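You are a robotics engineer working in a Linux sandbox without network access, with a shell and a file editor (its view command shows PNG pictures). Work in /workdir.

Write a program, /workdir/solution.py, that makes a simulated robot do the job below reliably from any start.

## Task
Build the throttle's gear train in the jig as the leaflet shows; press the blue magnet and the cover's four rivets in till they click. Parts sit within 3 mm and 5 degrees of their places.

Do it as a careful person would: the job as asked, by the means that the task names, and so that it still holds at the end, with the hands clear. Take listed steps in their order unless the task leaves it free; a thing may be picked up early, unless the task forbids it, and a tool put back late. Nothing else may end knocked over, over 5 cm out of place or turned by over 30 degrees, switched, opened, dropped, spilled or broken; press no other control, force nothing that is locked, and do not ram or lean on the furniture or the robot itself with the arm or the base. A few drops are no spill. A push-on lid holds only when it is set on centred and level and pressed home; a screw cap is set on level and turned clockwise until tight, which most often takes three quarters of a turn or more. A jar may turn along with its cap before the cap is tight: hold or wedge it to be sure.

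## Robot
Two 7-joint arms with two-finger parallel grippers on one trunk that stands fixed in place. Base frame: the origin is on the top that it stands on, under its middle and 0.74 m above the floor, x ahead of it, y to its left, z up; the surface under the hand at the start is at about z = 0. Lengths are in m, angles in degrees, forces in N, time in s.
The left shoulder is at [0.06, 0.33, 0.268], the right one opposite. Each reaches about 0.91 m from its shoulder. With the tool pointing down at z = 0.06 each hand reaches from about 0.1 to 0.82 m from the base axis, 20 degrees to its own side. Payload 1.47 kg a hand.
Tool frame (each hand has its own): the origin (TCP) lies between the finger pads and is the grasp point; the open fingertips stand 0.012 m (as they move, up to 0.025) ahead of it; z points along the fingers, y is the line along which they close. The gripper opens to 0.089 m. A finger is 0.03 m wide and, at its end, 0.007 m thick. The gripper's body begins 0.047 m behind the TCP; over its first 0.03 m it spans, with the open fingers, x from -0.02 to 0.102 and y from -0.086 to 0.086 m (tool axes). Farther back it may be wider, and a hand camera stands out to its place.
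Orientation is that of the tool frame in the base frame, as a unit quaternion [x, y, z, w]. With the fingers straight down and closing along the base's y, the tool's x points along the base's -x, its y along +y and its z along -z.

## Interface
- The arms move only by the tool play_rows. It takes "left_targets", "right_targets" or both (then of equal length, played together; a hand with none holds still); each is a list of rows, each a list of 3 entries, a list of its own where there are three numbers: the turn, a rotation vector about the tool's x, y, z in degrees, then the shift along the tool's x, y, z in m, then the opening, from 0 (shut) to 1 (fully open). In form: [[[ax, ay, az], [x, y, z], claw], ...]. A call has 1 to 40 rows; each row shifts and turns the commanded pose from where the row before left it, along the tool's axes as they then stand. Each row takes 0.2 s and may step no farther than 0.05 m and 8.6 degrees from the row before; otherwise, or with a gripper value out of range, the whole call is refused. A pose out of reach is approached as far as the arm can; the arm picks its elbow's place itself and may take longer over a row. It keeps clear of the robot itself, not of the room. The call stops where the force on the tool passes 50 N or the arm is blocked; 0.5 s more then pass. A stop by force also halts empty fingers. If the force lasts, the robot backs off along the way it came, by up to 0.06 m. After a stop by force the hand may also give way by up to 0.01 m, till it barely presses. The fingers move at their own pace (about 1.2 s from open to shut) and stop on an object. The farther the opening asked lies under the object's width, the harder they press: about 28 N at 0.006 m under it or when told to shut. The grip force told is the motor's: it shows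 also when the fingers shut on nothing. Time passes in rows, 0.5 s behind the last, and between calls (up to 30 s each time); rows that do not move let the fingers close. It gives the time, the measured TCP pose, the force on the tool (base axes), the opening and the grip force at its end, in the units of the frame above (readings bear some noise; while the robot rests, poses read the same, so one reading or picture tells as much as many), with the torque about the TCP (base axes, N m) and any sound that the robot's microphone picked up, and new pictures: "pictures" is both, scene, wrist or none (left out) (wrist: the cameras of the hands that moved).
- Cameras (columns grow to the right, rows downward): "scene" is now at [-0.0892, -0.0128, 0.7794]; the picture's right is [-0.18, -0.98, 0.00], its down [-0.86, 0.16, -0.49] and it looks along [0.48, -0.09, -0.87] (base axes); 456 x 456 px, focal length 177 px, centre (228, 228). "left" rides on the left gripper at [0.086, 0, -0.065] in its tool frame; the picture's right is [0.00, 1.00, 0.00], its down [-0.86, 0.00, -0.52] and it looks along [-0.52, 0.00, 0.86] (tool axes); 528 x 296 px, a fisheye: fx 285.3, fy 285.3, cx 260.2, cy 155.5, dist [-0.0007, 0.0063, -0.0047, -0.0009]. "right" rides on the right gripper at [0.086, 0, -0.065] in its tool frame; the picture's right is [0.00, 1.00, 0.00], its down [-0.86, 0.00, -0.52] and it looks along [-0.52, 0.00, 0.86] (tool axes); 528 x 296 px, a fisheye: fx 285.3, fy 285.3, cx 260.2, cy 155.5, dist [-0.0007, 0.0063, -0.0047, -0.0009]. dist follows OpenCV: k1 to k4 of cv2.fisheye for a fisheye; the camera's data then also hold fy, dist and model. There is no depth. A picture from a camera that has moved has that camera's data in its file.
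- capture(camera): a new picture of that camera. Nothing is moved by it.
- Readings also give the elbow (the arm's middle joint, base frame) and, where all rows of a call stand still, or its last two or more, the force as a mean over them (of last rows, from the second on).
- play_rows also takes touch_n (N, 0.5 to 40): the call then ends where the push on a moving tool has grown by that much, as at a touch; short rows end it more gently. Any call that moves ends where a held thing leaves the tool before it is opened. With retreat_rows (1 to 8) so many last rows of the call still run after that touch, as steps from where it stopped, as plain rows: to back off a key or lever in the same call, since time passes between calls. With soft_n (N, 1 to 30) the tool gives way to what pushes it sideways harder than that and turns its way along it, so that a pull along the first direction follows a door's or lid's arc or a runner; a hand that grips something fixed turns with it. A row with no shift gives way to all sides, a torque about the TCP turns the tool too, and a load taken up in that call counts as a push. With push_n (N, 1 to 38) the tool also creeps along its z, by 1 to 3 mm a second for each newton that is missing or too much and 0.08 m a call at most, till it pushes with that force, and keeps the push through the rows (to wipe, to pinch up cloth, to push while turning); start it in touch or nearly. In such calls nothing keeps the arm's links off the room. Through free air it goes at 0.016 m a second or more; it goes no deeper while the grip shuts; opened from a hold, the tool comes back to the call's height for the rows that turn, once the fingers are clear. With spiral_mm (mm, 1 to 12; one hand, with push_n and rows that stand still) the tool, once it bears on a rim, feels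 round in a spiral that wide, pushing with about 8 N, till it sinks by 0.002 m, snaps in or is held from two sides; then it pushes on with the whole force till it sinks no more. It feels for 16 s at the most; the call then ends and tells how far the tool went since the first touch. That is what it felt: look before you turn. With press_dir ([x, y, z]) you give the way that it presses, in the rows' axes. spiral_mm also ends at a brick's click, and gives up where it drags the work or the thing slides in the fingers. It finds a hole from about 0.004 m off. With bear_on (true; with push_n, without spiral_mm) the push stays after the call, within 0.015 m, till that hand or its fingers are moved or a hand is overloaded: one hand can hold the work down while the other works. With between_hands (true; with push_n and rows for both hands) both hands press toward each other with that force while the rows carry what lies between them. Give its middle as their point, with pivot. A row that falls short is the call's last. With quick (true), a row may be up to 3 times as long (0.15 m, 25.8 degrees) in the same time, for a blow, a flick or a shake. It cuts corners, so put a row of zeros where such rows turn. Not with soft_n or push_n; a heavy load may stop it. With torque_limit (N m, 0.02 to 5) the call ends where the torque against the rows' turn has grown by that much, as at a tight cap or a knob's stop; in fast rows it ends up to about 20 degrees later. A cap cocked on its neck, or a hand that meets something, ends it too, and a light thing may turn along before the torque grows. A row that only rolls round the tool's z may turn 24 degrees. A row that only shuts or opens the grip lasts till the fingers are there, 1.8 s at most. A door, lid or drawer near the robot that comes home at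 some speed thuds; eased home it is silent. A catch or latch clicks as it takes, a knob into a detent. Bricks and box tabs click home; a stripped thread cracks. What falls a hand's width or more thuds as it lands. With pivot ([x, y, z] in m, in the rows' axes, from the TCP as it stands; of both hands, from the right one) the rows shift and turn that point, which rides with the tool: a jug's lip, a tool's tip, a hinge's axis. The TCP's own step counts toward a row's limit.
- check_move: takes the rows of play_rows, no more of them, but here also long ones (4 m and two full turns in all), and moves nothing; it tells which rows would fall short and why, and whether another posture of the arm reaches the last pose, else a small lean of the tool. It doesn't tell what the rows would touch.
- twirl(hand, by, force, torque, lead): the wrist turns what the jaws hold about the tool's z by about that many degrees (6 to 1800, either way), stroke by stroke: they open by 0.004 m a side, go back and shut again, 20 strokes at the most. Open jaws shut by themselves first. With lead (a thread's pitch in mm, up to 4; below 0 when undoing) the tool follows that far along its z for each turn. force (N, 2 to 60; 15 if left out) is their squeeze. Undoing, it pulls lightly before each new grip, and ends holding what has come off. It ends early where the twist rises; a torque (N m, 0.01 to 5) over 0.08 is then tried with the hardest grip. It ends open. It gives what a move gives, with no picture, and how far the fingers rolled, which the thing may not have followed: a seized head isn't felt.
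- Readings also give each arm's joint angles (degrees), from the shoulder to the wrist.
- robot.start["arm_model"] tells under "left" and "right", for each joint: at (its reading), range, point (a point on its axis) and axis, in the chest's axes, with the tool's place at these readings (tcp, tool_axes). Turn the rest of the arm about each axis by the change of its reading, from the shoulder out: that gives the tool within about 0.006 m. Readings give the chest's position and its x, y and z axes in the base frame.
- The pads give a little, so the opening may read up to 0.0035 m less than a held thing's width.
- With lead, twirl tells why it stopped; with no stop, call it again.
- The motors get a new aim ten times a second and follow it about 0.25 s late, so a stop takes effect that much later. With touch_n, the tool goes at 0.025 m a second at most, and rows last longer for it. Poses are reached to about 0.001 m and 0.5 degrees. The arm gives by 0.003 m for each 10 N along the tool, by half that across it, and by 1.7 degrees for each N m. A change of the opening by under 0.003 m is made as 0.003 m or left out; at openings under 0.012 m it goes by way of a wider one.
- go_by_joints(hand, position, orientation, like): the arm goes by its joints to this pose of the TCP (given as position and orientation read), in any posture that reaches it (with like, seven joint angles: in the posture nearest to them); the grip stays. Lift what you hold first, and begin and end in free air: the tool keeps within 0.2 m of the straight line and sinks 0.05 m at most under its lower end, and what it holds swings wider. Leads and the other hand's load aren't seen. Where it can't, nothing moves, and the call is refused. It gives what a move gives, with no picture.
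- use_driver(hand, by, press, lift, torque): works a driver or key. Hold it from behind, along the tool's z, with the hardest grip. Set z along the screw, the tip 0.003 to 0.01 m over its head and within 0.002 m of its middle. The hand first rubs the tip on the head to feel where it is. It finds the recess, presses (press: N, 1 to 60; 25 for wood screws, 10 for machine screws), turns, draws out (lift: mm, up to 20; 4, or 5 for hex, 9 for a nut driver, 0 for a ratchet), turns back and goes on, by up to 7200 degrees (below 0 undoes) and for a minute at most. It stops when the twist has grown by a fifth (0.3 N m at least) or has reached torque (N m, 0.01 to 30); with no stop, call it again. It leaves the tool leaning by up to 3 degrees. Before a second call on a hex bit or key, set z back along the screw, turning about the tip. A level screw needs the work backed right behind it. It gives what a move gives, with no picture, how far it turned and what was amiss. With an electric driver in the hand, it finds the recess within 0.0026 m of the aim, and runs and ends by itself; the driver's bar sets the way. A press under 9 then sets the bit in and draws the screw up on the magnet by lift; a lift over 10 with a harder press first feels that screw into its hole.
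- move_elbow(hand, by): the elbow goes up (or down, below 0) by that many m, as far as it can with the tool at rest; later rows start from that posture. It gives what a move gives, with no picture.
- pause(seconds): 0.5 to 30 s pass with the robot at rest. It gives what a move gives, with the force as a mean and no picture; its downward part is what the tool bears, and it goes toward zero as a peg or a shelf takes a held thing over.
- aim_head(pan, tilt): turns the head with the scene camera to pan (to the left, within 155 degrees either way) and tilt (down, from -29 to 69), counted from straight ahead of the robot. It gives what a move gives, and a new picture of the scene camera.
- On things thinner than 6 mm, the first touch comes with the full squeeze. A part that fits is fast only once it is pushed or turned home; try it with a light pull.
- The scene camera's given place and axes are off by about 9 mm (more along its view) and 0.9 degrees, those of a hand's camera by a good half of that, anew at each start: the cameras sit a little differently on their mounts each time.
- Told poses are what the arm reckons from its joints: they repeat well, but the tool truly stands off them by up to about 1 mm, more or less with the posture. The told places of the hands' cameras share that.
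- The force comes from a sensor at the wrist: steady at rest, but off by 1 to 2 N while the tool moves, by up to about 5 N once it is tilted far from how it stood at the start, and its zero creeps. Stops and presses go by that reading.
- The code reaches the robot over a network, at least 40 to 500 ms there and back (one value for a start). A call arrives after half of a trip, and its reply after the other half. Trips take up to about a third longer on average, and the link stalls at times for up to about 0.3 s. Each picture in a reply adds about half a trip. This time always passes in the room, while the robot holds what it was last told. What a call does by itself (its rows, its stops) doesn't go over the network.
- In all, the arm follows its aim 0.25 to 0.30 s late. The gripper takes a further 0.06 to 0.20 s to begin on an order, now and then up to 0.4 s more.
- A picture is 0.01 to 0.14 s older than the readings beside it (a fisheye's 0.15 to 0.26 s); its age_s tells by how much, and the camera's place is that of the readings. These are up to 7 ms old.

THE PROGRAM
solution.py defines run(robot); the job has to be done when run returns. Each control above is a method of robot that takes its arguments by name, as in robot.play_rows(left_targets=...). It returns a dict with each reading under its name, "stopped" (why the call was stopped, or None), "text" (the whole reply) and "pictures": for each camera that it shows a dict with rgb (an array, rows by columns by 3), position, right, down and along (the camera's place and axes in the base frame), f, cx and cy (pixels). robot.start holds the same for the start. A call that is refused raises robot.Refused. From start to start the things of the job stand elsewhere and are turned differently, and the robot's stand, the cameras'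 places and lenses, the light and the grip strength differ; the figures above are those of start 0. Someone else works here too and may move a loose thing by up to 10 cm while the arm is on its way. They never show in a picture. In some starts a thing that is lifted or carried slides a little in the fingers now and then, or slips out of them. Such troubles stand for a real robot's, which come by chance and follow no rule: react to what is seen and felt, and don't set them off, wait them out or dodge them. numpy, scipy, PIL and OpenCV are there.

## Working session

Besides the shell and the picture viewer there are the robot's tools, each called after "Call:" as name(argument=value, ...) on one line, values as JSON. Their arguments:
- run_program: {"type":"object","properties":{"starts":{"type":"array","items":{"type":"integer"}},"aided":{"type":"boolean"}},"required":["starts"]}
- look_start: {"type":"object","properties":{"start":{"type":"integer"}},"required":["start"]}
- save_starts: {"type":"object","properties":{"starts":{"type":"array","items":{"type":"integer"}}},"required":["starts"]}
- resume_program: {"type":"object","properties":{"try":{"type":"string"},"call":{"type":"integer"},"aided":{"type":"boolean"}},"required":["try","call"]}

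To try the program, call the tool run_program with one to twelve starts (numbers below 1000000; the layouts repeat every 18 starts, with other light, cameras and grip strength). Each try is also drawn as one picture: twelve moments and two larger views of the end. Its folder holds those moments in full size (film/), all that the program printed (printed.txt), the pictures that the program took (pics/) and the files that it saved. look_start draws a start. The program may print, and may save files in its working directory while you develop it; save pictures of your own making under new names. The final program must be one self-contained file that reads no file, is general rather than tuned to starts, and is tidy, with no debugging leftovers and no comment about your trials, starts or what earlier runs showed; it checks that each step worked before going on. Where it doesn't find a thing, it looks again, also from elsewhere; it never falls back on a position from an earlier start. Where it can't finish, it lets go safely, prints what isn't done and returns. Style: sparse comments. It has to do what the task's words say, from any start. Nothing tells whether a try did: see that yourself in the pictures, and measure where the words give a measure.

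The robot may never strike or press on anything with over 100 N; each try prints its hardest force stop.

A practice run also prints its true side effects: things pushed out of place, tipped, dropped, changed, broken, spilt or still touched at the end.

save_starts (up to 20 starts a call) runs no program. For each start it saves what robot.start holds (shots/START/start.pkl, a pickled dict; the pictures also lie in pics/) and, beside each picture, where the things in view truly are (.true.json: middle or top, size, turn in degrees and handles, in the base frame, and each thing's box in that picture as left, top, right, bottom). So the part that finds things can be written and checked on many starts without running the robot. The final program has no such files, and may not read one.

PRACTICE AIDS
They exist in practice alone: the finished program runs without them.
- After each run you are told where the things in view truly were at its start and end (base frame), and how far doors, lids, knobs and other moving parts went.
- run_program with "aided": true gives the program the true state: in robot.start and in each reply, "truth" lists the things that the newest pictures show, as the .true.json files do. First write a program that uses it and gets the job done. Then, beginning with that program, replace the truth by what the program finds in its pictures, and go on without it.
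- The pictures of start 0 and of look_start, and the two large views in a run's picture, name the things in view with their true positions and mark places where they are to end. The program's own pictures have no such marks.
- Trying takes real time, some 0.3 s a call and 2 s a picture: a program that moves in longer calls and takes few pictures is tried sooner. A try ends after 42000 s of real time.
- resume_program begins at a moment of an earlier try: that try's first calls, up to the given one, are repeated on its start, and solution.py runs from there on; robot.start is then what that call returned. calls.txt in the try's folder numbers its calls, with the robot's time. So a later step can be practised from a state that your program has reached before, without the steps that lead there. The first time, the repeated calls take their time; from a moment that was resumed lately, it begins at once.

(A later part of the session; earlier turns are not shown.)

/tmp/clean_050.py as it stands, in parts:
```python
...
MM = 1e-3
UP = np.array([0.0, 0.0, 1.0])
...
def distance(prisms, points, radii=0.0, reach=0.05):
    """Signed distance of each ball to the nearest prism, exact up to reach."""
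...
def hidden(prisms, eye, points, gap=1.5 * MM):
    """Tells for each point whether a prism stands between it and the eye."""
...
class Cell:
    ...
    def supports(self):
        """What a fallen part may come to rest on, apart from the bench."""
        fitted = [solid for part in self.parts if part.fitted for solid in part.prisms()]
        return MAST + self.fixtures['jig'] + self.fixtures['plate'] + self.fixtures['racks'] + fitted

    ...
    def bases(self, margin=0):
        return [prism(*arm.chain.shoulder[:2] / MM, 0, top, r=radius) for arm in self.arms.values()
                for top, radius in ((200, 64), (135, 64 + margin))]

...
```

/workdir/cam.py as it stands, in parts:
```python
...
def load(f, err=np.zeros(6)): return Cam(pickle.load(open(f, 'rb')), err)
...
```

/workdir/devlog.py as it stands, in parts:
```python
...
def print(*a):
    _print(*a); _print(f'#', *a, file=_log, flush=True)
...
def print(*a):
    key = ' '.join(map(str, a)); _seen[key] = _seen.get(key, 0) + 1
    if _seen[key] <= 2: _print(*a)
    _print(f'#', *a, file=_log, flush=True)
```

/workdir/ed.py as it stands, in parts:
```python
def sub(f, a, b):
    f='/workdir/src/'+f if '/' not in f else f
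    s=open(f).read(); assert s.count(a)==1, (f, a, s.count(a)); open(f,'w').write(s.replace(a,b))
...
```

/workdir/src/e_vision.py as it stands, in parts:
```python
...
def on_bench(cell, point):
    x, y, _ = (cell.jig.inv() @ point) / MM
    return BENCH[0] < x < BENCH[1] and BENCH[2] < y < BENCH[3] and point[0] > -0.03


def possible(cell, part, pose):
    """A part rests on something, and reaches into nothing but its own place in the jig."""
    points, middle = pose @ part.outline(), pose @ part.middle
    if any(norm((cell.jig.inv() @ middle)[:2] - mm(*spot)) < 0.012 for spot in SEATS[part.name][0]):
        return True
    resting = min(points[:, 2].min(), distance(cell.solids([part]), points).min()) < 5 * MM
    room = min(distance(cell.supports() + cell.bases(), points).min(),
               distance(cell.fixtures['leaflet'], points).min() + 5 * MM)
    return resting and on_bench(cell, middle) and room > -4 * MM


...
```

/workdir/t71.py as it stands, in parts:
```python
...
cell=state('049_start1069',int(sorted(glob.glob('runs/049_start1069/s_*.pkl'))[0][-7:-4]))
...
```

```bash
cd /workdir && cat src/h_handling.py
```

```text
# ---------------------------------------------------------------- taking and putting

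def see_racked(axle, view, near, reach):
    """Finds the dark gap between the axle and its holder; a hole that is dark all through is empty."""
    out = ring((0, 0, 0), 1, 32)[1]
    front = out[out @ unit((view.eye - near) * [1, 1, 0]) > -0.2]
    spots = plane_grid(flat(*near[:2], z=HOLDER_TOP * MM), reach, reach, 0.25 * MM).reshape(-1, 1, 3)
    inner, gap, outer = (view.sample(view.light, spots + front * r * MM).mean(1) for r in (1.2, 3.4, 5.2))
    score = 0.3 * inner + 0.7 * outer - gap
    k = score.argmax()
    note('racked', round(score[k], 2), round(inner[k] - outer[k], 2), versus(CELL[0], axle, flat(*spots[k, 0, :2], z=AXLE_STAND[2])))
    if score[k] > 0.12 and inner[k] > outer[k] - 0.9:
        axle.pose, axle.racked = flat(*spots[k, 0, :2], z=AXLE_STAND[2]), True
    elif axle.racked:
        axle.lose(near)


def measure(cell, part, views):
    """Fits the part to close pictures, at its place or else where it shows; gives the worse likeness and the pose."""
    spot, perch = part.pose @ part.middle, part.lowest(part.pose)
    raised = perch > 8 * MM and distance(cell.supports(), spot[None])[0] < 0.03
    score, pose = locate(cell, part, views, spot, perch=perch * raised)
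    if score < 0.87:
        score, pose = max((score, pose), search(cell, part, views), key=lambda pair: pair[0])
    sightings = [Sighting(cell, view, part, pose) for view in views]
    return min([score] + [likeness([s], pose) for s in sightings if s.share > 0.4]), pose


def inspect(cell, part):
    """Measures a loose part from close by and from two sides."""
    for _ in range(4):
        if part.name == 'axle' and (part.racked or part.missing):
            stand = cell.jig @ AXLE_STAND
            see_racked(part, cell.look_at(stand + UP * 0.014, 0.17, (31, 22, 40), without=[part]), stand, 0.011)
        find_lost(cell, part)
        if part.racked:
            return
        spot, away = part.pose @ part.middle, 0.17 if part.profile else 0.22
        views = []
        for slants in ((0, 20, 35), (40, 25, 52, 10)):
            try:
                views.append(cell.look_at(spot, away, slants, avoid=[view.eye for view in views], without=[part]))
            except Trouble as trouble:
                print(f'{part.name}: {trouble}')
        score, pose = measure(cell, part, views) if views else (0, part.pose)
        note('inspect', part.name, round(score, 2), versus(cell, part, pose))
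        if score > 0.55:
            part.pose = levelled(pose) if part.profile else pose
            review(cell, views[-1])
            unsought = any(other.missing and not other.sought for other in cell.parts)
            if not unsought and norm(pose @ part.middle - spot) < 0.02:
                return
        else:
            part.doubt(spot)
    raise Trouble(f'the {part.name} could not be measured')


def holds(arm):
    return arm.held is not None and abs(arm.width - arm.held.width) < 2.8 * MM


def check_hold(arm):
    if arm.held and not holds(arm):
        raise Trouble(f'the {arm.held.name} is not between the fingers')


def see_held(cell, arm, view):
    """Measures how far the part has slid between the pads, along a way that was down and that the camera can see."""
    part, grasp = arm.held, arm.held.grasp
    sight = unit(grasp @ part.middle - CAMERA.p)
    way = min(unit(np.array([part.down, view.tool.R.T @ -UP]) * [1, 0, 1]), key=lambda way: abs(way @ sight))
    sightings = [Sighting(cell, view, part, view.tool @ grasp, 0.016)]

    def vary(slide):
        return view.tool @ grasp.moved(way * slide * MM)

    start = max((0, 3, 6, 10), key=lambda slide: likeness(sightings, vary(slide)) - 0.003 * slide)
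    pose = fit(sightings, lambda x: vary(start + x[0]), [3])
    new, score = view.tool.inv() @ pose, likeness(sightings, pose)
    note('held', view.name, part.name, round(score, 2), round(sightings[0].share, 2), np.round((new.p - grasp.p) / MM, 1), round(abs(way @ sight), 2), 'TRUE', slid(cell, arm))
    if sightings[0].share > 0.3 and score > 0.7 and abs(way @ sight) < 0.85 and norm(new.p - grasp.p) > 1.8 * MM:
        part.grasp = new


def steep(view, point):
    """Tells whether the camera looks down enough to judge how far along the bench the point is."""
    return angle(view.eye - point, UP) < 57


def see_loose(cell, part, view):
    """Checks that the part still lies where it was measured, and measures it anew from the hand's posture."""
    sighting, rough = Sighting(cell, view, part, part.pose, 0.012), part.pose
    middle = rough @ part.middle
    pose = fit([sighting], lambda x: nudged(part, rough, *x), [1.5, 1.5, 1])
    score, shift = likeness([sighting], pose), pose @ part.middle - middle
    note('hover', part.name, round(score, 2), round(sighting.share, 2), np.round(shift / MM, 2), versus(cell, part, pose), steep(view, middle))
    if sighting.share < 0.3:
        return
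    if score < 0.5:
        part.lose(middle)
        raise Trouble(f'the {part.name} is no longer where it was')
    if not steep(view, middle):
        ahead = unit((middle - view.eye) * [1, 1, 0])
        pose = rough.moved(shift - ahead * (shift @ ahead) * (abs(shift @ ahead) < 0.012))
    if score > 0.75 or norm(pose.p - rough.p) > 6 * MM:
        part.pose = pose
    if norm(part.pose @ part.middle - middle) > 6 * MM:
        raise Trouble(f'the {part.name} has moved')


def lift(cell, arm, straight=False):
    """Lifts the hand and what it holds, aslant where something is in the way above."""
    start, sides = arm.aim, np.zeros((3, 3))
    if not straight:
        sides = np.vstack([sides[0], ring(sides[0], 0.045, 12)[0]])
        q, strain = arm.chain.solve([start.moved(side + UP * HOVER) for side in sides], [arm.joints] * len(sides), 16)
        scores = 0.02 * (np.isfinite(strain) & (cell.arm_room(arm, q) > 0)) + 2 * MM * ~sides.any(1)
        for k, side in enumerate(sides):
            shifts = np.linspace(UP * 0.01, side + UP * HOVER, 6)[1:]
            room = cell.tool_room(arm, [start.moved(shift) for shift in shifts])
            scores[k] += 2 * min(room.min(), 4 * MM) + min(room[-1], 8 * MM)
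        sides = sides[np.argsort(-scores)[:3]]
    for side in sides:
        if side.any():
            note('aslant', np.round(side / MM))
            arm.line(start.moved(UP * 0.01), 0.005, touch_n=10)
        if not arm.line(start.moved(side + UP * HOVER), 0.005, touch_n=10)['stopped']:
            return
        check_hold(arm)
        arm.line(start.moved(UP * 0.003), 0.005, touch_n=6)
    raise Trouble('the hand is caught under something')


def take(cell, part, plan):
    arm, grip, pick = plan.pick.arm, plan.grip, plan.pick
    part.failures += ((arm.hand, grip.name),)
    if abs(arm.width - pick.opening) > 2 * MM:
        arm.grip(pick.opening)
    cell.travel(arm, pick.posture)
    if part.racked:
        see_racked(part, cell.look(arm), part.pose.p, 0.005)
        if part.missing:
            raise Trouble('the axle is no longer in its holder')
    else:
        see_loose(cell, part, cell.look(arm))
    source = part.pose @ flat(0, 0, plan.spin)
    tool = source @ grip.tool
    arm.settle(tool.moved(pick.way * 0.035), MM)
    thin = grip.width < 0.01
    low = thin and abs(source.axis[2]) < 0.45
    tool = tool.moved(UP * 0.002 * low)
    if arm.line(tool, 0.004, touch_n=6)['stopped']:
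        raise Trouble('the fingers met something')
    arm.settle(tool, 0.4 * MM if thin else 0.9 * MM, 2)
    if low:  # so thin a part is only held with the fingertips right down on the bench
        arm.line(arm.aim.moved(-UP * 0.007), 0.001, touch_n=3)
    arm.grip(max(0.0, grip.width - 8 * MM))
    grasp = arm.pose.inv() @ source
    part.grasp = Pose(grasp.p * [1, 0, 1] + grip.tool.inv().p * [0, 1, 0], grip.tool.R.T)
    arm.held, part.pose, part.width, part.down = part, None, grip.width, tool.R.T @ -UP
    check_hold(arm)
    see_gripped(cell, arm)
    lift(cell, arm, part.racked)
    part.racked = False
    check_hold(arm)
    part.failures = part.failures[:-1]


def see_gripped(cell, arm):
    """Measures where along the pads the part lies; one that is far off is left where it is."""
    part, view = arm.held, cell.look(arm)
    believed = view.tool @ part.grasp
    along = unit(np.cross(view.tool.R[:, 1], UP))
    sightings = [Sighting(cell, view, part, believed, 0.018)]
    start = max(range(-15, 16, 3), key=lambda x: likeness(sightings, believed.moved(along * x * MM)) - 0.003 * abs(x))
    pose = fit(sightings, lambda x: believed.moved(along * (start + x[0]) * MM), [30])
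    off, score = (pose.p - believed.p) @ along, likeness(sightings, pose)
    note('gripped', view.name, part.name, round(score, 2), round(sightings[0].share, 2), np.round(view.tool.R.T @ along * off / MM, 1), 'TRUE', slid(cell, arm))
    if part.name != 'axle' and score > 0.7 and abs(off) > 2.5 * MM and steep(view, believed @ part.middle):
        part.grasp = view.tool.inv() @ pose
        if abs(off) > 5 * MM:
            let_go(arm, wider(part.width, 4))
            raise Trouble(f'the {part.name} was not gripped as meant')


def see_jig(cell, arm, view):
    """The jig's pose as this picture has it, which cancels the arm's own error in this posture."""
    fitted = [part for part in cell.parts if part.fitted]
    screens = [solid for part in fitted for solid in part.prisms()]
    screens += placed(view.tool, [(frame, size + mm(2, 2, 2, 0)) for frame, size in finger_prisms(view.width)])
    if arm.held:
        screens += placed(view.tool @ arm.held.grasp, arm.held.shape)
    holes = JIG_HOLES[:6 - min(len(fitted), 2)]

    def vary(x):
        return arm.jig @ flat(x[0] * MM, x[1] * MM, x[3], x[2] * MM)

    def residuals(x):
        return np.r_[((view.project(vary(x) @ points) - uv) * normal).sum(1) * 0.6, x / [2, 2, 0.7, 0.4]]

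    x = np.zeros(4)
    for reach in (5, 2):
        points, uv, normal = hole_edges(view, vary(x), holes, reach, lambda p: ~hidden(screens, view.eye, p))
        if len(points) < 20:
            return arm.jig
        x = least_squares(residuals, x, loss='soft_l1', f_scale=0.3).x
    note('jig', len(points), np.round(x, 2), round(float(np.median(np.abs(residuals(x)))) / 0.6, 2))
    return vary(x)


def seats(cell, part, jig):
    """The poses in which the part may be let go in the jig, and the height of the way down to them."""
    spots, entry, release, _ = SEATS[part.name]
    taken = [other.seat for other in cell.parts if other.name == part.name and other.fitted]
    return ([(jig @ Pose(mm(*spot, release)) @ flat(0, 0, spin), 0) for spot in spots if spot not in taken
             for spin in (SPINS if part.profile else [0])], (entry - release + 14) * MM)


def carry(cell, arm, targets, rise):
    """Brings the held part over the best of the targets; gives that target and the opening for letting go."""
    part = arm.held
    found = put_stations(cell, part, part.grasp.inv(), part.width, targets, rise, [arm], least=-1.5 * MM)
    if not found:
        raise Trouble(f'the {part.name} cannot be put down in this grip')
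    cell.travel(arm, found[0].posture)
    check_hold(arm)
    return targets[found[0].index][0], found[0].opening


def let_go(arm, opening):
    part = arm.held
    part.pose, part.grasp, arm.held = arm.pose @ part.grasp, None, None
    arm.grip(opening)


def insert(cell, arm):
    """Lowers the held part into its place in the jig, feeling for the way in where it bears on a rim."""
    part = arm.held
    _, entry, release, home = SEATS[part.name]
    seat, opening = carry(cell, arm, *seats(cell, part, arm.jig))
    seat = arm.jig.inv() @ seat

    def tool_at(height):
        return jig @ seat.moved(mm(0, 0, height - release)) @ part.grasp.inv()

    def foot():
        return (jig.inv() @ (arm.pose @ part.grasp.p))[2] / MM

    for _ in range(2):
        view = cell.look(arm)
        jig = see_jig(cell, arm, view) if part.name != 'rivet' else arm.jig
        see_held(cell, arm, view)
        arm.settle(tool_at(entry + 12))
        if part.name != 'axle' and not arm.line(tool_at(entry + 4), 0.004, touch_n=4)['stopped']:
            arm.settle(tool_at(entry + 4))
        clicks = cell.clicks
        arm.line(tool_at(release if release > home + 1 else home - 6), 0.0015, touch_n=4)
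        note('down', part.name, np.round((jig.inv() @ (arm.pose @ part.grasp.p) - seat.p) / MM, 1))
        for _ in range(2):
            check_hold(arm)
            before = foot()
            if before > release + 2:
                arm.play([arm.row()] * 3, push_n=8, spiral_mm=5, press_dir=(arm.pose.R.T @ -UP).tolist())
                arm.aim = arm.pose
                note('spiral', part.name, np.round((jig.inv() @ (arm.pose @ part.grasp.p) - seat.p) / MM, 1))
            if entry - 5 > before > foot() - 1 > before - 2:
                break
        cell.look(arm); note('in', 'TRUE', slid(cell, arm))
        check_hold(arm)
        if foot() < max(release + 2.5, entry - 5) and norm((arm.pose @ part.grasp.p - jig @ seat.p)[:2]) < 7 * MM:
            break
        arm.line(arm.aim.moved(UP * (entry + 14 - foot()) * MM), 0.005)
    else:
        raise Trouble(f'the {part.name} did not go in')
    let_go(arm, opening)
    set_in(arm, part, jig, seat)
    part.clicked = cell.clicks > clicks
    lift(cell, arm, straight=True)
    see_seated(cell, part, cell.look(arm))


def set_in(arm, part, jig, seat):
    """Takes the part to be in that seat, which is then checked by touch."""
    spots, _, release, home = SEATS[part.name]
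    part.seat = min(spots, key=lambda spot: norm(mm(*spot) - seat.p[:2]))
    part.pose = jig @ seat.moved(mm(0, 0, home - release))
    part.hand, part.fitted, part.clicked = arm.hand, True, False


def see_seated(cell, part, view):
    """Checks in the picture that the part stands in its place, if it shows against the jig."""
    sighting = Sighting(cell, view, part, part.pose, 0.014)
    score = max(likeness([sighting], part.pose.moved(UP * high * MM)) for high in range(-2, 15, 2))
    note('seated', part.name, round(score, 2), round(sighting.share, 2), truth_in_jig(cell, part.name))
    if sighting.share > 0.5 and score < 0.45:
        part.lose(part.pose @ part.middle)
        raise Trouble(f'the {part.name} is not to be seen in its place')


def lay(cell, arm, targets):
    """Puts the held part down on the bench."""
    part = arm.held
    target, opening = carry(cell, arm, targets, HOVER)
    see_held(cell, arm, cell.look(arm))
    tool = target @ part.grasp.inv()
    arm.settle(tool.moved(UP * 0.015), MM)
    arm.line(tool.moved(-UP * 0.002), 0.002, touch_n=4)
    let_go(arm, opening)
    lift(cell, arm, straight=True)


def plan_roll(cell, part):
    """How to roll a lying part away from what it lies against: (station, the hand's stroke, the part's shift)."""
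    z0, z1, radius, _ = max(part.profile, key=lambda section: (section[2], section[1] - section[0]))
    centre, across = part.pose @ mm(0, 0, (z0 + z1) / 2), unit(np.cross(UP, part.pose.axis))
    around = cell.solids([part]) + cell.bases()
    side = max(across, -across, key=lambda way: distance(around, centre + way * mm(5, 10, 20, 30)[:, None]).sum())
    level, corners = np.cross(UP, side), oblong(0, 0, tip_reach(0) / MM, 15, 6.5)
    options = []
    for skew, slope, lean, yaw in product((-25, 0, 25), (-20, -10, 0, 15), range(-45, 46, 15), range(0, 360, 90)):
        tilt = turn(level, slope)
        edge, normal = tilt @ turn(UP, skew) @ side, tilt @ UP
        R = tilt @ turn(UP, skew) @ turn(side, lean) @ tool_axes(heading(side) + yaw)
        tips, half = corners @ R.T, 5 if yaw % 180 else 13
        middle = tips[tips @ normal < (tips @ normal).min() + 1e-5].mean(0)
        for behind in (-8, -3, 2):
            roll = min(behind + half, 8 if skew else 14) * MM
            touch = centre + normal * radius * MM + level * roll * (edge @ level) / 2
            if roll > 3 * MM:
                cost = (lean / 50) ** 2 + (slope / 20) ** 2 + abs(skew) / 50 + (0.014 - roll) * 300
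                tool = Pose(touch - edge * behind * MM - middle, R)
                options.append((cost, tool, roll * (side + tilt @ side), roll * side))
    room = cell.hand_room([tool.moved(stroke) for _, tool, stroke, _ in options], 0.0, [part])
    options = [option for option, gap in zip(options, room) if gap > 2 * MM]
    found = stations(cell, part, [option[1] for option in options], [option[0] for option in options],
                     0.0, [0.0], HOVER, cell.arms.values(), aslant=True)
    return found and (found[0], *options[found[0].index][2:])


def roll_clear(cell, part):
    """Rolls a lying part into the open under the shut fingertips."""
    found = part.profile and abs(part.pose.axis[2]) < 0.45 and plan_roll(cell, part)
    if not found:
        return False
    station, stroke, shift = found
    arm, tool = station.arm, station.tool
    note('roll', part.name, arm.hand, np.round(stroke / MM), np.round(tool.axis, 2))
    arm.grip(0)
    cell.travel(arm, station.posture)
    arm.settle(tool.moved(station.way * 0.012), MM)
    if arm.line(tool.moved(-station.way * 0.006), 0.0015, touch_n=3)['stopped']:
        arm.line(arm.aim.moved(stroke), 0.002, push_n=4, press_dir=(arm.pose.R.T @ -UP).tolist())
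        part.pose = part.pose.moved(shift)
    arm.aim = arm.pose
    arm.line(arm.aim.moved(UP * 0.005), 0.0004)
    lift(cell, arm)
    return True


def press(cell, part):
    """Feels that the part is down in its place; a snap fit is pushed on, harder step by step till it clicks."""
    width, level = mm(*FACES.get(part.name, (0, part.height)))
    top = part.pose @ np.r_[part.middle[:2], level] + cell.jig.R @ mm(2.2 * np.sign(part.seat[0]), 0, 0)
    tools = [Pose(top + UP * (tip_reach(width) + MM), tool_axes(heading(cell.jig.R[:, 0]) + yaw)) for yaw in SPINS]
    found = stations(cell, part, tools, np.zeros(len(tools)), width, [width], 0.04, cell.arms.values(), least=0.5 * MM)
    if not found:
        raise Trouble(f'the {part.name} cannot be reached to press it')
    station = min(found, key=lambda station: station.cost + 2 * (station.arm.hand != part.hand))
    arm, tool = station.arm, station.tool

    def high():
        return (arm.pose.p - tool.p)[2] + MM

    arm.grip(width)
    cell.travel(arm, station.posture)
    if not arm.line(tool.moved(UP * 0.018), 0.005, touch_n=4)['stopped']:
        arm.settle(tool.moved(UP * 0.018), MM)
    rest, clicks = arm.force, cell.clicks
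    arm.line(tool.moved(-UP * 0.006), 0.0015, touch_n=4)
    note('press touch', part.name, np.round((arm.pose.p - tool.p) / MM + UP, 1))
    there, hardest = -3 * MM < high() < 12 * MM, 44 if part.name in SNAPS and not part.clicked else 10
    for _ in range(20 if there and (part.name in SNAPS or high() > 1.5 * MM) else 0):
        push = arm.force - rest
        if cell.clicks > clicks or push[2] > hardest or norm(arm.force) > 46:
            break
        if arm.line(arm.aim.moved(MM * (push * [0.3, 0.3, 0] - 2.5 * UP)))['stopped']:
            break
    proud = high()
    note('press end', np.round((arm.pose.p - tool.p) / MM + UP, 1), arm.force - rest, cell.clicks - clicks)
    arm.line(tool.moved(UP * 0.04), 0.01)
    cell.look(arm); note('pressed', truth_in_jig(cell, part.name))
    part.clicked |= cell.clicks > clicks
    if proud < -3 * MM:
        part.lose(top)
        raise Trouble(f'the {part.name} is not in its place')
    if proud > 2.5 * MM and not part.clicked:
        part.pose, part.fitted = part.pose.moved(UP * proud), False
        raise Trouble(f'the {part.name} stands too high')
    if part.name in SNAPS and not part.clicked:
        raise Trouble(f'the {part.name} did not click')
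```

```bash
cd /workdir && cat src/i_job.py src/g_grips.py
```

```text
# ---------------------------------------------------------------- the job

ORDER = ['motor', 'axle', 'spring', 'gear', 'magnet', 'idler', 'cover'] + 4 * ['rivet']
WIDE = ('idler', 'gear', 'cover')


def spun(part, pose):
    return [(pose @ flat(0, 0, spin), 0) for spin in (SPINS if part.profile else [0])]


def or_higher(targets):
    """Adds the choice of letting go a little above each target."""
    return targets + [(pose.moved(UP * 0.009), cost + 3) for pose, cost in targets]


def lying_over(cell, part):
    """The loose parts that would be swept along if this one were lifted."""
    sweep = np.vstack([part.pose @ (f * part.outline()) + UP * z for f in (1, 0.7) for z in (0.004, 0.01, 0.02)])
    return [other for other in cell.parts if other is not part and not other.fitted and other.pose is not None
            and (other.pose @ other.middle)[2] > (part.pose @ part.middle)[2] + 2 * MM
            and distance(other.prisms(), sweep).min() < 0]


def covered(cell, part):
    middle = part.pose @ part.middle
    return any(hidden(other.prisms(), middle + UP, middle[None])[0] for other in lying_over(cell, part))


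def plan_relay(cell, part, bar):
    """A move to a free spot of the bench from where the part is easier to fit than the bar: (plan, targets)."""
    for tilt in LAYS[part.name]:
        places = free_places(cell, part, tilt)
        for _ in range(3):
            onward = places and plan_move(cell, part, places, *seats(cell, part, cell.jig), most=5.9)
            if not onward or onward.cost > bar:
                break
            targets = or_higher(spun(part, onward.source))
            plan = plan_move(cell, part, [(part.pose, 0)], targets, HOVER)
            if plan:
                return plan, targets
            places = [place for place in places if norm((place[0].p - onward.source.p)[:2]) > 0.04]
        targets = or_higher([(pose @ flat(0, 0, spin), cost) for pose, cost in free_places(cell, part, tilt)
                             for spin in (0, 180)])
        plan = np.isinf(bar) and targets and plan_move(cell, part, [(part.pose, 0)], targets, HOVER)
        if plan:
            return plan, targets


def lay_anew(cell, part, bar=np.inf):
    found = plan_relay(cell, part, bar)
    if found:
        plan, targets = found
        note('relay', part.name, plan.pick.arm.hand, plan.grip.name, round(plan.cost, 1), len(targets), np.round(targets[0][0].p, 2), round(angle(targets[0][0].axis, UP)))
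        take(cell, part, plan)
        lay(cell, plan.pick.arm, targets)
        part.relaid += 1
    return bool(found)


def uncover(cell, part):
    """Moves one of the wide parts under which a missing part may lie."""
    wide = [other for other in cell.parts if other.name in WIDE and other.pose is not None
            and not other.fitted and not other.relaid]
    near = part.last_seen
    for other in sorted(wide, key=lambda other: WIDE.index(other.name) if near is None else norm(other.pose.p - near)):
        inspect(cell, other)
        spot = other.pose @ other.middle
        if lay_anew(cell, other):
            part.lose(spot)
            return True
    return False


def fetch(cell, part):
    """Takes the part in a grip that suits its seat, or does a step toward that; gives the arm that holds it."""
    if part.missing and part.sought and uncover(cell, part):
        return None
    if part.missing or not covered(cell, part):
        inspect(cell, part)
    blockers = lying_over(cell, part)
    if not blockers:
        plan = plan_move(cell, part, [(part.pose, 0)], *seats(cell, part, cell.jig), most=5.9)
        cost = plan.cost if plan else np.inf
        if cost > 8.5 + 3 * part.relaid and lay_anew(cell, part, cost - 2.5):
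            return None
        if plan:
            note('plan', plan.pick.arm.hand, plan.grip.name, round(plan.cost, 1), np.round(plan.grip.tool.p / MM, 1), round(plan.pick.opening / MM), np.round(plan.pick.way, 1))
            take(cell, part, plan)
            return plan.pick.arm
        if roll_clear(cell, part):
            return None
        blockers = [other for other in cell.parts if other is not part and not other.fitted and not other.missing
                    and distance(other.prisms(), part.pose @ part.outline()).min() < 0.045]
    for other in blockers:
        inspect(cell, other)
        if lay_anew(cell, other):
            return None
    if not blockers:
        part.doubt(part.pose @ part.middle)
    raise Trouble(f'no grip was found for the {part.name}')


def recover(cell, wanted=None):
    """Brings the hands clear after a trouble, and gives up a part that has left the fingers."""
    for arm in cell.arms.values():
        arm.aim, part = arm.pose, arm.held
        if part and not holds(arm):
            arm.held, last = None, arm.pose @ part.grasp
            part.lose(last @ part.middle)
            for seat, _ in seats(cell, part, arm.jig)[0] if part is wanted else ():
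                if norm((seat.p - last.p)[:2]) < 6 * MM:
                    set_in(arm, part, arm.jig, arm.jig.inv() @ seat)
            arm.grip(min(FULL_OPEN, arm.width + 0.012))
        if part or not cell.parked(arm) and cell.hand_room([arm.pose], arm.width)[0] < 0.02:
            lift(cell, arm, straight=arm.held is not None)


def empty_hands(cell):
    """Puts what is held down on a free spot, as near to a handy tilt as the grip allows."""
    for arm in cell.arms.values():
        part = arm.held
        if part:
            turns = [tool_axes(yaw, pitch) @ part.grasp.R for yaw in range(0, 360, 45) for pitch in range(-75, 76, 15)]
            costs = [min(5 * k + abs(angle(R[:, 2], UP) - tilt) / 2 for k, tilt in enumerate(LAYS[part.name]))
                     for R in turns]
            lay(cell, arm, or_higher([(on_spot(part, R, spot), cost + more) for spot, cost in free_spots(cell, part, 4)
                                      for R, more in zip(turns, costs)]))


def fit_part(cell, name):
    part, troubled = cell.part(name), False
    for _ in range(20):
        try:
            if troubled:
                recover(cell, part)
                empty_hands(cell)
            troubled = False
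            save_state(cell, name)
            if not part.fitted:
                arm = fetch(cell, part)
                if arm:
                    insert(cell, arm)
            if part.fitted:
                return press(cell, part)
        except Trouble as trouble:
            print(f'{name}: {trouble}')
            troubled = True
    raise Trouble(f'the {name} could not be fitted')


def prepare(cell):
    locate_station(cell)
    for arm in cell.arms.values():
        for left in (2, 1, 0):
            try:
                calibrate_hand(cell, arm)
                break
            except Trouble as trouble:
                print(f'{arm.hand} hand: {trouble}')
                if not left:
                    raise
                recover(cell)
    left, right = (arm.jig for arm in cell.arms.values())
    cell.set_jig(flat(*(left.p + right.p)[:2] / 2, heading(left.R[:, 0] + right.R[:, 0])))
    survey(cell)


def withdraw(cell):
    """Puts down what is still held and takes both hands out of the way."""
    steps = [recover, empty_hands] + [lambda cell, arm=arm: cell.park(arm) for arm in cell.arms.values()]
    for arm in cell.arms.values():
        arm.knocks = 0
    for step in 2 * steps if cell.jig else ():
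        try:
            step(cell)
        except (Trouble, Halt) as trouble:
            print('withdrawing:', trouble)


def run(robot):
    cell, to_do = Cell(robot), list(ORDER)
    try:
        prepare(cell)
        while to_do:
            fit_part(cell, to_do[0])
            to_do.pop(0)
        print('The gear train is built; the magnet and all four rivets clicked.')
    except (Trouble, Halt) as trouble:
        print(f'Stopped, as {trouble}. Not fitted: {", ".join(to_do)}.')
    finally:
        withdraw(cell)
# ---------------------------------------------------------------- choosing a grip

# Sections of a part's profile that the fingers may hold, with a cost for each.
HOLDS = {'motor': {2: 0}, 'axle': {0: 0}, 'spring': {0: 0}, 'gear': {1: 0, 0: 6}, 'magnet': {0: 0},
         'idler': {2: 0, 1: 6, 0: 6}, 'rivet': {1: 0, 0: 6}}
# Tilts at which a part may be put down to be taken anew, the best first.
LAYS = {'motor': (0, 90), 'axle': (90,), 'spring': (0,), 'gear': (0, 25, 45, 60, 75), 'magnet': (0, 90, 105),
        'idler': (0, 42, 60, 75), 'rivet': (90, 120), 'cover': (0,)}
SPINS = range(0, 360, 15)
HOVER = 0.045


class Grip:
    """The tool's pose in the part's frame, and the turns about the part's axis at which to try it."""

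    def __init__(self, tool, width, cost, spins):
        self.tool, self.width, self.cost, self.spins = tool, width, cost, spins
        self.name = (round(width / MM), round(angle(tool.axis, -UP) / 15))


def levelled(pose):
    """The same pose of a round part, spun so that its y is level."""
    y = unit(np.cross(UP, pose.axis)) if abs(pose.axis[2]) < 0.9999 else pose.R[:, 1]
    return Pose(pose.p, np.array([np.cross(y, pose.axis), y, pose.axis]).T)


def side_grip(part, section, pitch, pose):
    """The best place for the pads on a section, clear of the part's wider sections and the bench."""
    z0, z1, radius, _ = part.profile[section]
    R, width = tool_axes(0, pitch), 2 * radius * MM
    depths, brim = ((4, 7), 0.3) if radius > 5 else ((1.4, 4, 7), 0.8)
    z, across, depth = (v.ravel() for v in np.meshgrid(np.arange(z0 + 1, z1, 0.5), np.arange(-13, 13.1), depths))
    tips = (np.outer(z, UP) - np.outer(across, R[:, 0]) + np.outer(depth, R[:, 2]))
    line = np.outer(np.arange(z0 + 0.25, z1, 0.5), UP)
    touch = []
    for error in np.array([-1, 1]) * (0.5 + 0.8 * abs(pose.axis[2])):
        on_pad = (line + [error, 0, 0] - tips[:, None]) @ R
        inside = (np.abs(on_pad[..., 0]) < 14.5) & (on_pad[..., 2] < -brim) & (on_pad[..., 2] > -30)
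        touch.append(0.5 * inside.sum(1))
    touch = np.minimum(*touch)
    edge = np.array([(x, y * radius, -back) for x in np.linspace(-15, 15, 11) for y in (-1, 1) for back in (0, 8, 20)])
    points = (tips[:, None] + edge @ R.T) * MM
    broader = [solid for solid, other in zip(part.shape, part.profile) if other[2] > radius + 1]
    room = np.minimum(distance(broader, points), (pose @ points)[..., 2] - max(0, part.lowest(pose))).min(1)
    want = min(z1 - z0 - 1, 21 if part.name == 'axle' and abs(pose.axis[2]) > 0.9 else 9)
    score = np.minimum(touch, want) + 0.12 * points[..., 2].min(1) / MM - 0.02 * np.abs(across)
    score += 0.6 * np.minimum(room / MM, 2)
    score[(room < 0.9 * MM) | (touch < min(0.45 * want, 4))] = -np.inf
    best = score.argmax()
    if np.isfinite(score[best]):
        return Pose(tips[best] * MM - R[:, 2] * tip_reach(width), R), width, 4 * max(0, 1 - touch[best] / want)


def rough_grips(part, lying):
    """Grips askew across the whole of a lying part, which are good enough to move it."""
    points, out = lying @ part.outline(), []
    for yaw in heading(lying.axis) + np.array([-130, -110, -90, -70, -50, 50, 70, 90, 110, 130]):
        ahead, closing = turn(UP, yaw).T[:2]
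        across = points @ closing
        ends = np.array([points[np.abs(across - end) < 0.3 * MM].mean(0) for end in (across.min(), across.max())])
        width, middle = np.ptp(across), ends.mean(0)
        skew = angle(ends[1] - ends[0], closing)
        for pitch in range(-60, 46, 15) if skew < 27 and width < 0.075 else ():
            R = tool_axes(yaw, pitch)
            height = max(part.lowest(lying) + 1.7 * MM, middle[2] - 9 * MM) + 15 * MM * abs(R[2, 0])
            tips = middle + UP * (height - middle[2]) + np.outer(np.arange(-20, 21) * MM, ahead)
            on_pad = (ends - tips[:, None]) @ R
            margin = np.minimum(15 * MM - np.abs(on_pad[..., 0]), -on_pad[..., 2]).min(1)
            good = np.flatnonzero(margin > min(3 * MM, margin.max() - 0.1 * MM))
            for k in {good[0], good[-1]} if margin.max() > 1.4 * MM else ():
                tool = lying.inv() @ Pose(tips[k] - R[:, 2] * tip_reach(width), R)
                out.append(Grip(tool, width, 12 + (pitch / 50) ** 2 + skew / 10 - margin[k] / (3 * MM), [0]))
    return out


def grips(part, lying):
    """The ways to hold the part when it lies like that, the best first."""
    out = []
    if not part.profile:
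        for yaw, width, cost in ((0, 34, 0.7), (90, 19, 0), (180, 34, 0.7), (270, 19, 0)):
            for pitch in (0, -15, 15, -30, 30):
                R = tool_axes(yaw, pitch)
                tool = Pose(mm(0, PLUG_Y, 51.5 + abs(pitch) / 4) - R[:, 2] * tip_reach(width * MM), R)
                out.append(Grip(tool, width * MM, cost + abs(pitch) / 9, [0]))
        return sorted(out, key=lambda grip: grip.cost)
    upright = abs(lying.axis[2]) > 0.985
    for section, cost in HOLDS[part.name].items():
        for pitch in range(-165, 181, 15):
            for side in (0,) if upright else (0, 180):
                pose = lying @ flat(0, 0, side)
                slant = angle(pose.R @ tool_axes(0, pitch)[:, 2], -UP)
                found = side_grip(part, section, pitch, pose) if slant < 78 else None
                if found:
                    spins = SPINS if upright else [side + k for k in (0, -10, 10, -20, 20, -45, 45, -70, 70)]
                    awkward = (slant / 50) ** 2 + (min(abs(pitch), 90) / 50) ** 2 + 1.2 * (pitch != 0)
                    out.append(Grip(*found[:2], cost + found[2] + awkward, spins))
    if abs(lying.axis[2]) < 0.45:
        out += rough_grips(part, lying)
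    return sorted(out, key=lambda grip: grip.cost)


def wider(width, margin):
    return min(max(width + 2 * margin * MM, 0.013), FULL_OPEN)


class Station:
    """A tool pose with the arm, the way and the posture from which to come down to it."""

    def __init__(self, cost, index, arm, tool, way, posture, opening):
        self.cost, self.index, self.arm, self.tool = cost, index, arm, tool
        self.way, self.posture, self.opening = way, posture, opening


def stations(cell, part, tools, costs, width, openings, rise, arms, aslant=False, least=MM):
    """For each arm the best of these tool poses that it can come down to, from above or along the fingers."""
    tries = [(k, UP) for k, tool in enumerate(tools) if tool.axis[2] < 0.05]
    tries += [(k, unit(0.2 * UP - tools[k].axis)) for k, _ in tries if aslant and tools[k].axis[2] > -0.94]
    options = []
    for n, opening in enumerate(openings):
        room = np.full(len(tries), 0.02)
        for f, size in ((0, opening), (0, width + MM), (0.3, opening), (0.6, opening), (1, opening)):
            free = np.flatnonzero(room > least)
            if len(free):
                poses = [tools[tries[i][0]].moved(tries[i][1] * f * rise) for i in free]
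                room[free] = np.minimum(room[free], cell.hand_room(poses, size, [part]))
        for (k, way), gap in zip(tries, room):
            if gap > least:
                tight = 0.6 * n + 3 * max(0, 1 - gap / (5 * MM)) ** 2
                slanted = 4 * (tools[k].axis[2] > -0.2) + 0.5 * (way is not UP)
                options.append((costs[k] + tight + slanted, k, way, opening))
        tries = [option for option, gap in zip(tries, room) if gap < 3 * MM]
    best = []
    for arm in arms if options else ():
        ranked = cell.ranked(arm, [tools[option[1]] for option in options], [option[0] for option in options])[:16]
        if ranked:
            hovers = [tools[options[i][1]].moved(options[i][2] * rise) for _, i, _ in ranked]
            high, strain = arm.chain.solve(hovers, [q for _, _, q in ranked], 16)
            room = cell.arm_room(arm, high, cell.parking(cell.other(arm)))
            total = np.where(room > 0, [cost for cost, _, _ in ranked] + 0.3 * strain, np.inf)
            if np.isfinite(total.min()):
                _, k, way, opening = options[ranked[total.argmin()][1]]
                best.append(Station(total.min(), k, arm, tools[k], way, high[total.argmin()], opening))
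    return sorted(best, key=lambda station: station.cost)


def put_stations(cell, part, tool, width, targets, rise, arms, least=MM):
    return stations(cell, part, [pose @ tool for pose, _ in targets], [cost for _, cost in targets],
                    width, [wider(width, 2.5)], rise, arms, least=least)


class Plan:
    def __init__(self, cost, grip, source, spin, pick):
        self.cost, self.grip, self.source, self.spin, self.pick = cost, grip, source, spin, pick


def plan_move(cell, part, sources, targets, rise, most=np.inf):
    """The best arm and grip to bring the part from a source to a target; both are (pose, cost)."""
    best = None
    for grip in grips(part, sources[0][0]):
        if grip.cost > min(best.cost - 0.8 if best else np.inf, most):
            break
        options = [(pose, spin, cost) for pose, cost in sources for spin in grip.spins[:max(1, 24 // len(sources))]]
        tools = [pose @ flat(0, 0, spin) @ grip.tool for pose, spin, _ in options]
        costs = [cost + 8 * tool.R[2, 1] ** 2 + (tool.R[2, 0] < -0.3) * 0.4
                 for tool, (_, _, cost) in zip(tools, options)]
        picks = {pick.arm: pick for pick in stations(
            cell, part, tools, costs, grip.width, [wider(grip.width, 6), wider(grip.width, 2.5)], HOVER,
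            cell.arms.values(), aslant=len(sources) == 1 and not part.racked)}
        for put in put_stations(cell, part, grip.tool, grip.width, targets, rise, picks) if picks else ():
            pick = picks[put.arm]
            cost = grip.cost + pick.cost + put.cost + 2 * part.failures.count((put.arm.hand, grip.name))
            if best is None or cost < best.cost:
                best = Plan(cost, grip, *options[pick.index][:2], pick)
    return best


def free_spots(cell, part, count):
    """Spots of the bench with room for the part, with costs that favour much room and the middle."""
    spots = plane_grid(flat(0.33, 0, 0, 0.005), 0.18, 0.45, 0.03).reshape(-1, 3)
    spots = spots[[on_bench(cell, spot) for spot in spots]]
    room = np.minimum(*[distance(cell.solids([part]) + cell.bases(), spots + UP * z, reach=0.2) for z in (0, 0.06)])
    room -= np.linalg.norm(part.outline() - part.middle, axis=1).max()
    costs = 3 * np.maximum(0, 1 - room / 0.07) ** 2 + 100 * (room < 0.012) + (spots[:, 1] / 0.3) ** 2
    costs += (np.maximum(0, 0.22 - spots[:, 0]) / 0.08) ** 2
    out = []
    while len(out) < count and costs.min() < 100:
        out.append((spots[costs.argmin()], costs.min()))
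        costs = costs + 100 * (np.linalg.norm(spots - out[-1][0], axis=1) < 0.07)
    return out


def on_spot(part, R, spot):
    pose = Pose(R=R)
    return pose.moved((spot - pose @ part.middle) * [1, 1, 0] - UP * part.lowest(pose))


def free_places(cell, part, tilt):
    turns = [levelled(Pose(R=turn(UP, yaw) @ turn([0, 1, 0], tilt))).R for yaw in range(0, 360, 30)]
    return [(on_spot(part, R, spot), cost) for spot, cost in free_spots(cell, part, 7) for R in turns]
```

```bash
cd /workdir && cat t71.py && cat t41.py && cat ed.py && grep -n "def hidden" -A22 src/a_core.py && cat dev.sh build.sh && nproc
```

```text
from off import *
import off
off.note=lambda *a: None
cell=state('049_start1069',int(sorted(glob.glob('runs/049_start1069/s_*.pkl'))[0][-7:-4]))
D,jig,leaf=pickle.load(open('/tmp/2023.pkl','rb')); V=[]
for d in D:
    v=View.__new__(View); v.__dict__.update(d,told=Pose(*d['told']),tool=Pose(*d['tool'])); V.append(v)
cell.set_jig(Pose(*jig)); leaf=Pose(*leaf); cell.fixtures['leaflet']=placed(leaf,LEAFLET)
motor=cell.part('motor'); motor.lose(motor.pose.p)
if __name__=='__main__':
  ims=[]
  for v in V:
    if v.n>100 and (v.n<125 or v.n%2==0 or v.n==345):
        s,p=search(cell,motor,[v])
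        if s>0.3:
            print(v.name,round(s,2),np.round(leaf.inv()@(p@motor.middle)/MM),round(angle(p.axis,UP)),'in leaflet',round(distance(cell.fixtures['leaflet'],p@motor.outline()).min()/MM,1),'share',round(Sighting(cell,v,motor,p).share,2),'marks',Sighting(cell,v,motor,p).marks(p),flush=True)
            ims.append(zoom(v,p@motor.middle,70,2,curves=[p@motor.outline()],label=f'{v.name} {s:.2f}'))
  if ims: grid(ims[:15],5)
# regression of close fits: t41.py out.pkl name...
from off import *
from multiprocessing import Pool
def cases(name):
    out=[]
    for d in sorted(x for p in ('03','042') for x in glob.glob(f'runs/{p}*')):
        run=d.split('/')[1]; st=None; last=[]
        for l in open(d+'/log.txt'):
            w=l.split()
            if w[0].isdigit(): last=last[-1:]+[int(w[0])] if 'taken' in l else last
            elif w[:2]==['#','STATE']: st=int(w[2])
            elif w[:3]==['#','inspect',name]: out.append((name,run,st,last))
    return out
def one(c):
    name,run,st,last=c
    try:
        cell=state(run,st); views=[vw(run,k) for k in last]
        def truth_of(v,c,name=name):
            T=[t for t in v.truth or [] if TRUE_NAMES.get(t['name'])==name]
            return min(T,key=lambda t:norm(np.array(t['centre'])-c))
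        t=truth_of(views[-1],views[-1].told@mm(0,0,170)); t0=truth_of(views[0],np.array(t['centre'])); c=np.array(t['centre'])
        if norm(c-t0['centre'])>0.003 or norm(c-views[-1].told@mm(0,0,170))>0.06: return None
        part=min((p for p in cell.parts if p.name==name and not p.fitted),key=lambda p:1 if p.pose is None else norm(p.pose.p-t['centre']))
        for o in cell.parts:
            if o is not part and not o.fitted and o.pose is not None and o.name in('gear','cover','magnet'):
                try: o.pose=true_pose(truth_of(views[0],o.pose.p,o.name))
                except ValueError: pass
        score,pose=locate(cell,part,views,c+mm(3,-3,0))
        e=(pose@(part.middle if part.profile else mm(0,25.3,34.5))-c)/MM
        return (name,run,last[-1]),(score,norm(e[:2]),e[2],angle(pose.axis,UP),t['tilt'])
    except Exception as ex: return None
if __name__=='__main__':
    cs=[c for n in sys.argv[2:] for c in cases(n)[::3 if n=='rivet' else 1]]
    with Pool(2) as p: R=dict(r for r in p.map(one,cs,4) if r)
    pickle.dump(R,open(sys.argv[1],'wb')); print(len(R))
    for k,v in R.items():
        if v[1]>3.2 or abs(v[2])>2 or abs(v[3]-v[4])>4: print(k,np.round(v,2))
def sub(f, a, b):
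    f='/workdir/src/'+f if '/' not in f else f
    s=open(f).read(); assert s.count(a)==1, (f, a, s.count(a)); open(f,'w').write(s.replace(a,b))
def between(f, a, b, new):
    """replace from marker a up to (not including) marker b"""
    f='/workdir/src/'+f if '/' not in f else f
    s=open(f).read(); assert s.count(a)==1, (f, a, s.count(a)); i=s.index(a); j=s.index(b, i+1) if b else len(s)
    open(f,'w').write(s[:i]+new+s[j:])
131:def hidden(prisms, eye, points, gap=1.5 * MM):
132-    """Tells for each point whether a prism stands between it and the eye."""
133-    out = np.zeros(len(points), bool)
134-    length = np.linalg.norm(eye - points, axis=1)
135-    for frame, size in prisms:
136-        o = (points - frame.p) @ frame.R
137-        d = unit(eye - points) @ frame.R
138-        d[np.abs(d) < 1e-9] = 1e-9
139-        half = size[:3] + [size[3], size[3], 0]
140-        a, b = (-half - o) / d, (half - o) / d
141-        t0 = np.maximum(np.minimum(a, b).max(1), gap)
142-        t1 = np.minimum(np.maximum(a, b).min(1), length)
143-        hit = np.flatnonzero((t0 < t1) & ~out)
144-        if len(hit) and size[3] > 0:
145-            t = t0[hit, None] + (t1 - t0)[hit, None] * np.linspace(0, 1, 15)
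146-            q = np.abs(o[hit, None, :2] + t[..., None] * d[hit, None, :2]) - size[:2]
147-            hit = hit[(np.linalg.norm(np.maximum(q, 0), axis=-1) < size[3]).any(1)]
148-        out[hit] = True
149-    return out
150-
151-
152-# ---------------------------------------------------------------- cameras
153-
#!/bin/bash
# dev.sh [run/s_NNN.pkl]: dev build, optionally resuming from a saved state
if [ -n "$1" ]; then echo "RESUME = '$1'" > /tmp/res.py; ./build.sh devlog.py devtruth.py devstate.py /tmp/res.py devresume.py; else ./build.sh devlog.py devtruth.py devstate.py; fi
#!/bin/bash
cd /workdir; (for f in src/*.py; do cat $f; echo; echo; done; [ -n "$1" ] && cat "$@") | python3 -c "import sys;print(sys.stdin.read().rstrip())" > solution.py; python3 -m py_compile solution.py
2
```

```bash
cd /workdir && cp /tmp/clean_050.py runs/clean_050.py.txt && head -20 off.py && python3 - <<'E'
from ed import *
sub('e_vision.py','''    room = min(distance(cell.supports() + cell.bases(), points).min(),
               distance(cell.fixtures['leaflet'], points).min() + 5 * MM)
    return resting and on_bench(cell, middle) and room > -4 * MM
''','''    leaflet = cell.fixtures['leaflet']
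    room = min(distance(cell.supports() + cell.bases(), points).min(), distance(leaflet, points).min() + 5 * MM)
    in_open = on_bench(cell, middle) and not hidden(leaflet, middle + UP, middle[None] + UP * 0.008)[0]
    return resting and in_open and room > -4 * MM
''')
E
time python3 t71.py 2>&1 | tail -20
```

```text
# offline helpers: load the program's code and saved views
import pickle, glob, sys, numpy as np, cv2
exec(compile(''.join(open(f).read() + '\n' for f in sorted(glob.glob('/workdir/src/*.py'))), 'prog', 'exec'))
np.set_printoptions(precision=2, suppress=True, linewidth=160)
class Fake:
    class Refused(Exception): pass
    def __init__(s, n): s.start = pickle.load(open(f'/workdir/shots/{n % 18}/start.pkl', 'rb'))
def set_joints(arm, q):
    arm.readings[f'{arm.hand}_joint angles'] = list(q); p = arm.chain.pose(np.array(q, float))
    arm.readings[f'{arm.hand}_position'] = p.p; arm.readings[f'{arm.hand}_orientation'] = Rot.from_matrix(p.R).as_quat(); arm.aim = p
def load(f, mount=None):
    d = pickle.load(open(f, 'rb'))
    if 'told' in d:
        R = d['told'][1]
        pic = dict(rgb=d['rgb'], f=d['focal'][0], fy=d['focal'][1], cx=d['centre'][0], cy=d['centre'][1], dist=d['dist'], position=d['told'][0], right=R[:, 0], down=R[:, 1], along=R[:, 2])
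        v = View(pic, d['mount'] if mount is None else mount, Pose(*d['tool']), d['width']); v.truth = d.get('truth'); v.hand = d['hand']
    else:
        v = View(d, np.zeros(6) if mount is None else mount); v.tool = v.told @ CAMERA.inv(); v.width = FULL_OPEN
    v.name = f.split('/')[-1][:-4]
    return v
117_right 0.38 [-57. -41.  15.] 90 in leaflet -17.5 share 0.55 marks [0. 0.]
124_right 0.38 [-55. -37.  15.] 90 in leaflet -23.6 share 0.53 marks [0. 0.]
138_right 0.37 [-55. -32.  15.] 90 in leaflet -24.6 share 0.5 marks [0. 0.]
200_right 0.44 [  30. -187.   15.] 90 in leaflet 2.2 share 0.68 marks [0. 0.]
204_right 0.34 [  24. -208.   15.] 90 in leaflet -5.7 share 0.95 marks [  0.   261.55]
208_right 0.34 [  23. -210.   15.] 90 in leaflet -5.7 share 0.96 marks [  0.37 220.87]
230_right 0.34 [-62.  75.  15.] 90 in leaflet -35.8 share 0.58 marks [0. 0.]
254_right 0.33 [-67. -38.  15.] 90 in leaflet -17.6 share 0.57 marks [0. 0.]
276_left 0.34 [ -65. -209.   15.] 90 in leaflet -14.4 share 0.49 marks [0. 0.]
345_left 0.69 [ 72. 613.  32.] 0 in leaflet 50.0 share 0.78 marks [40.81 43.44]
354_left 0.38 [133. 596.  15.] 90 in leaflet 50.0 share 0.61 marks [0.   7.44]
360_left 0.33 [159. 566.  15.] 90 in leaflet 50.0 share 1.0 marks [ 22.53 112.7 ]
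real	0m25.494s
user	0m32.411s
sys	0m0.863s
```

```bash
cd /workdir && ls -t /tmp/*.pkl | head -8; (time timeout 3000 python3 t41.py /tmp/reg_new.pkl motor idler cover magnet spring gear rivet axle) > /tmp/reg_new.txt 2>&1; tail -25 /tmp/reg_new.txt
```

```text
/tmp/sp.pkl
/tmp/2023.pkl
/tmp/cal.pkl
/tmp/new.pkl
/tmp/base.pkl
/tmp/pairs_idler.pkl
/tmp/pairs_gear.pkl
/tmp/pairs_magnet.pkl
405
('spring', '032_start32', 139) [0.93 1.11 3.23 0.   0.  ]
('spring', '038_start73', 174) [0.   4.24 0.   0.   0.  ]
('rivet', '037_start71', 514) [ 0.97  0.92  1.81 80.58 90.  ]
('axle', '032_start28', 220) [ 0.97  0.98  2.13 86.63 90.  ]

real	8m36.547s
user	15m40.624s
sys	0m3.741s
```

```bash
cd /workdir && cmp solution.py /tmp/clean_050.py && echo "solution is the tested build"; rm -rf /tmp/old && mkdir -p /tmp/old && python3 - <<'E'
import pickle, numpy as np
N=pickle.load(open('/tmp/reg_new.pkl','rb'))
for name in 'motor idler cover magnet spring gear rivet axle'.split():
    s=np.array([v[0] for k,v in N.items() if k[0]==name]); print(name,len(s),'min',np.round(np.sort(s)[:4],2),'median',round(np.median(s),2))
for f in ('/tmp/new.pkl','/tmp/base.pkl'):
    O=pickle.load(open(f,'rb')); both=[k for k in O if k in N]
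    print(f,len(O),len(both),[(k,round(O[k][0],2),round(N[k][0],2)) for k in both if N[k][0]<O[k][0]-0.05])
E
```

```text
solution is the tested build
motor 55 min [0.78 0.79 0.8  0.8 ] median 0.85
idler 53 min [0.97 0.97 0.97 0.98] median 0.99
cover 42 min [0.95 0.95 0.95 0.95] median 0.96
magnet 38 min [0.87 0.9  0.91 0.92] median 0.96
spring 40 min [0.   0.87 0.88 0.9 ] median 0.92
gear 48 min [0.94 0.96 0.96 0.96] median 0.98
rivet 83 min [0.92 0.92 0.95 0.95] median 0.97
axle 46 min [0.78 0.84 0.9  0.9 ] median 0.95
/tmp/new.pkl 405 405 []
/tmp/base.pkl 405 405 []
```

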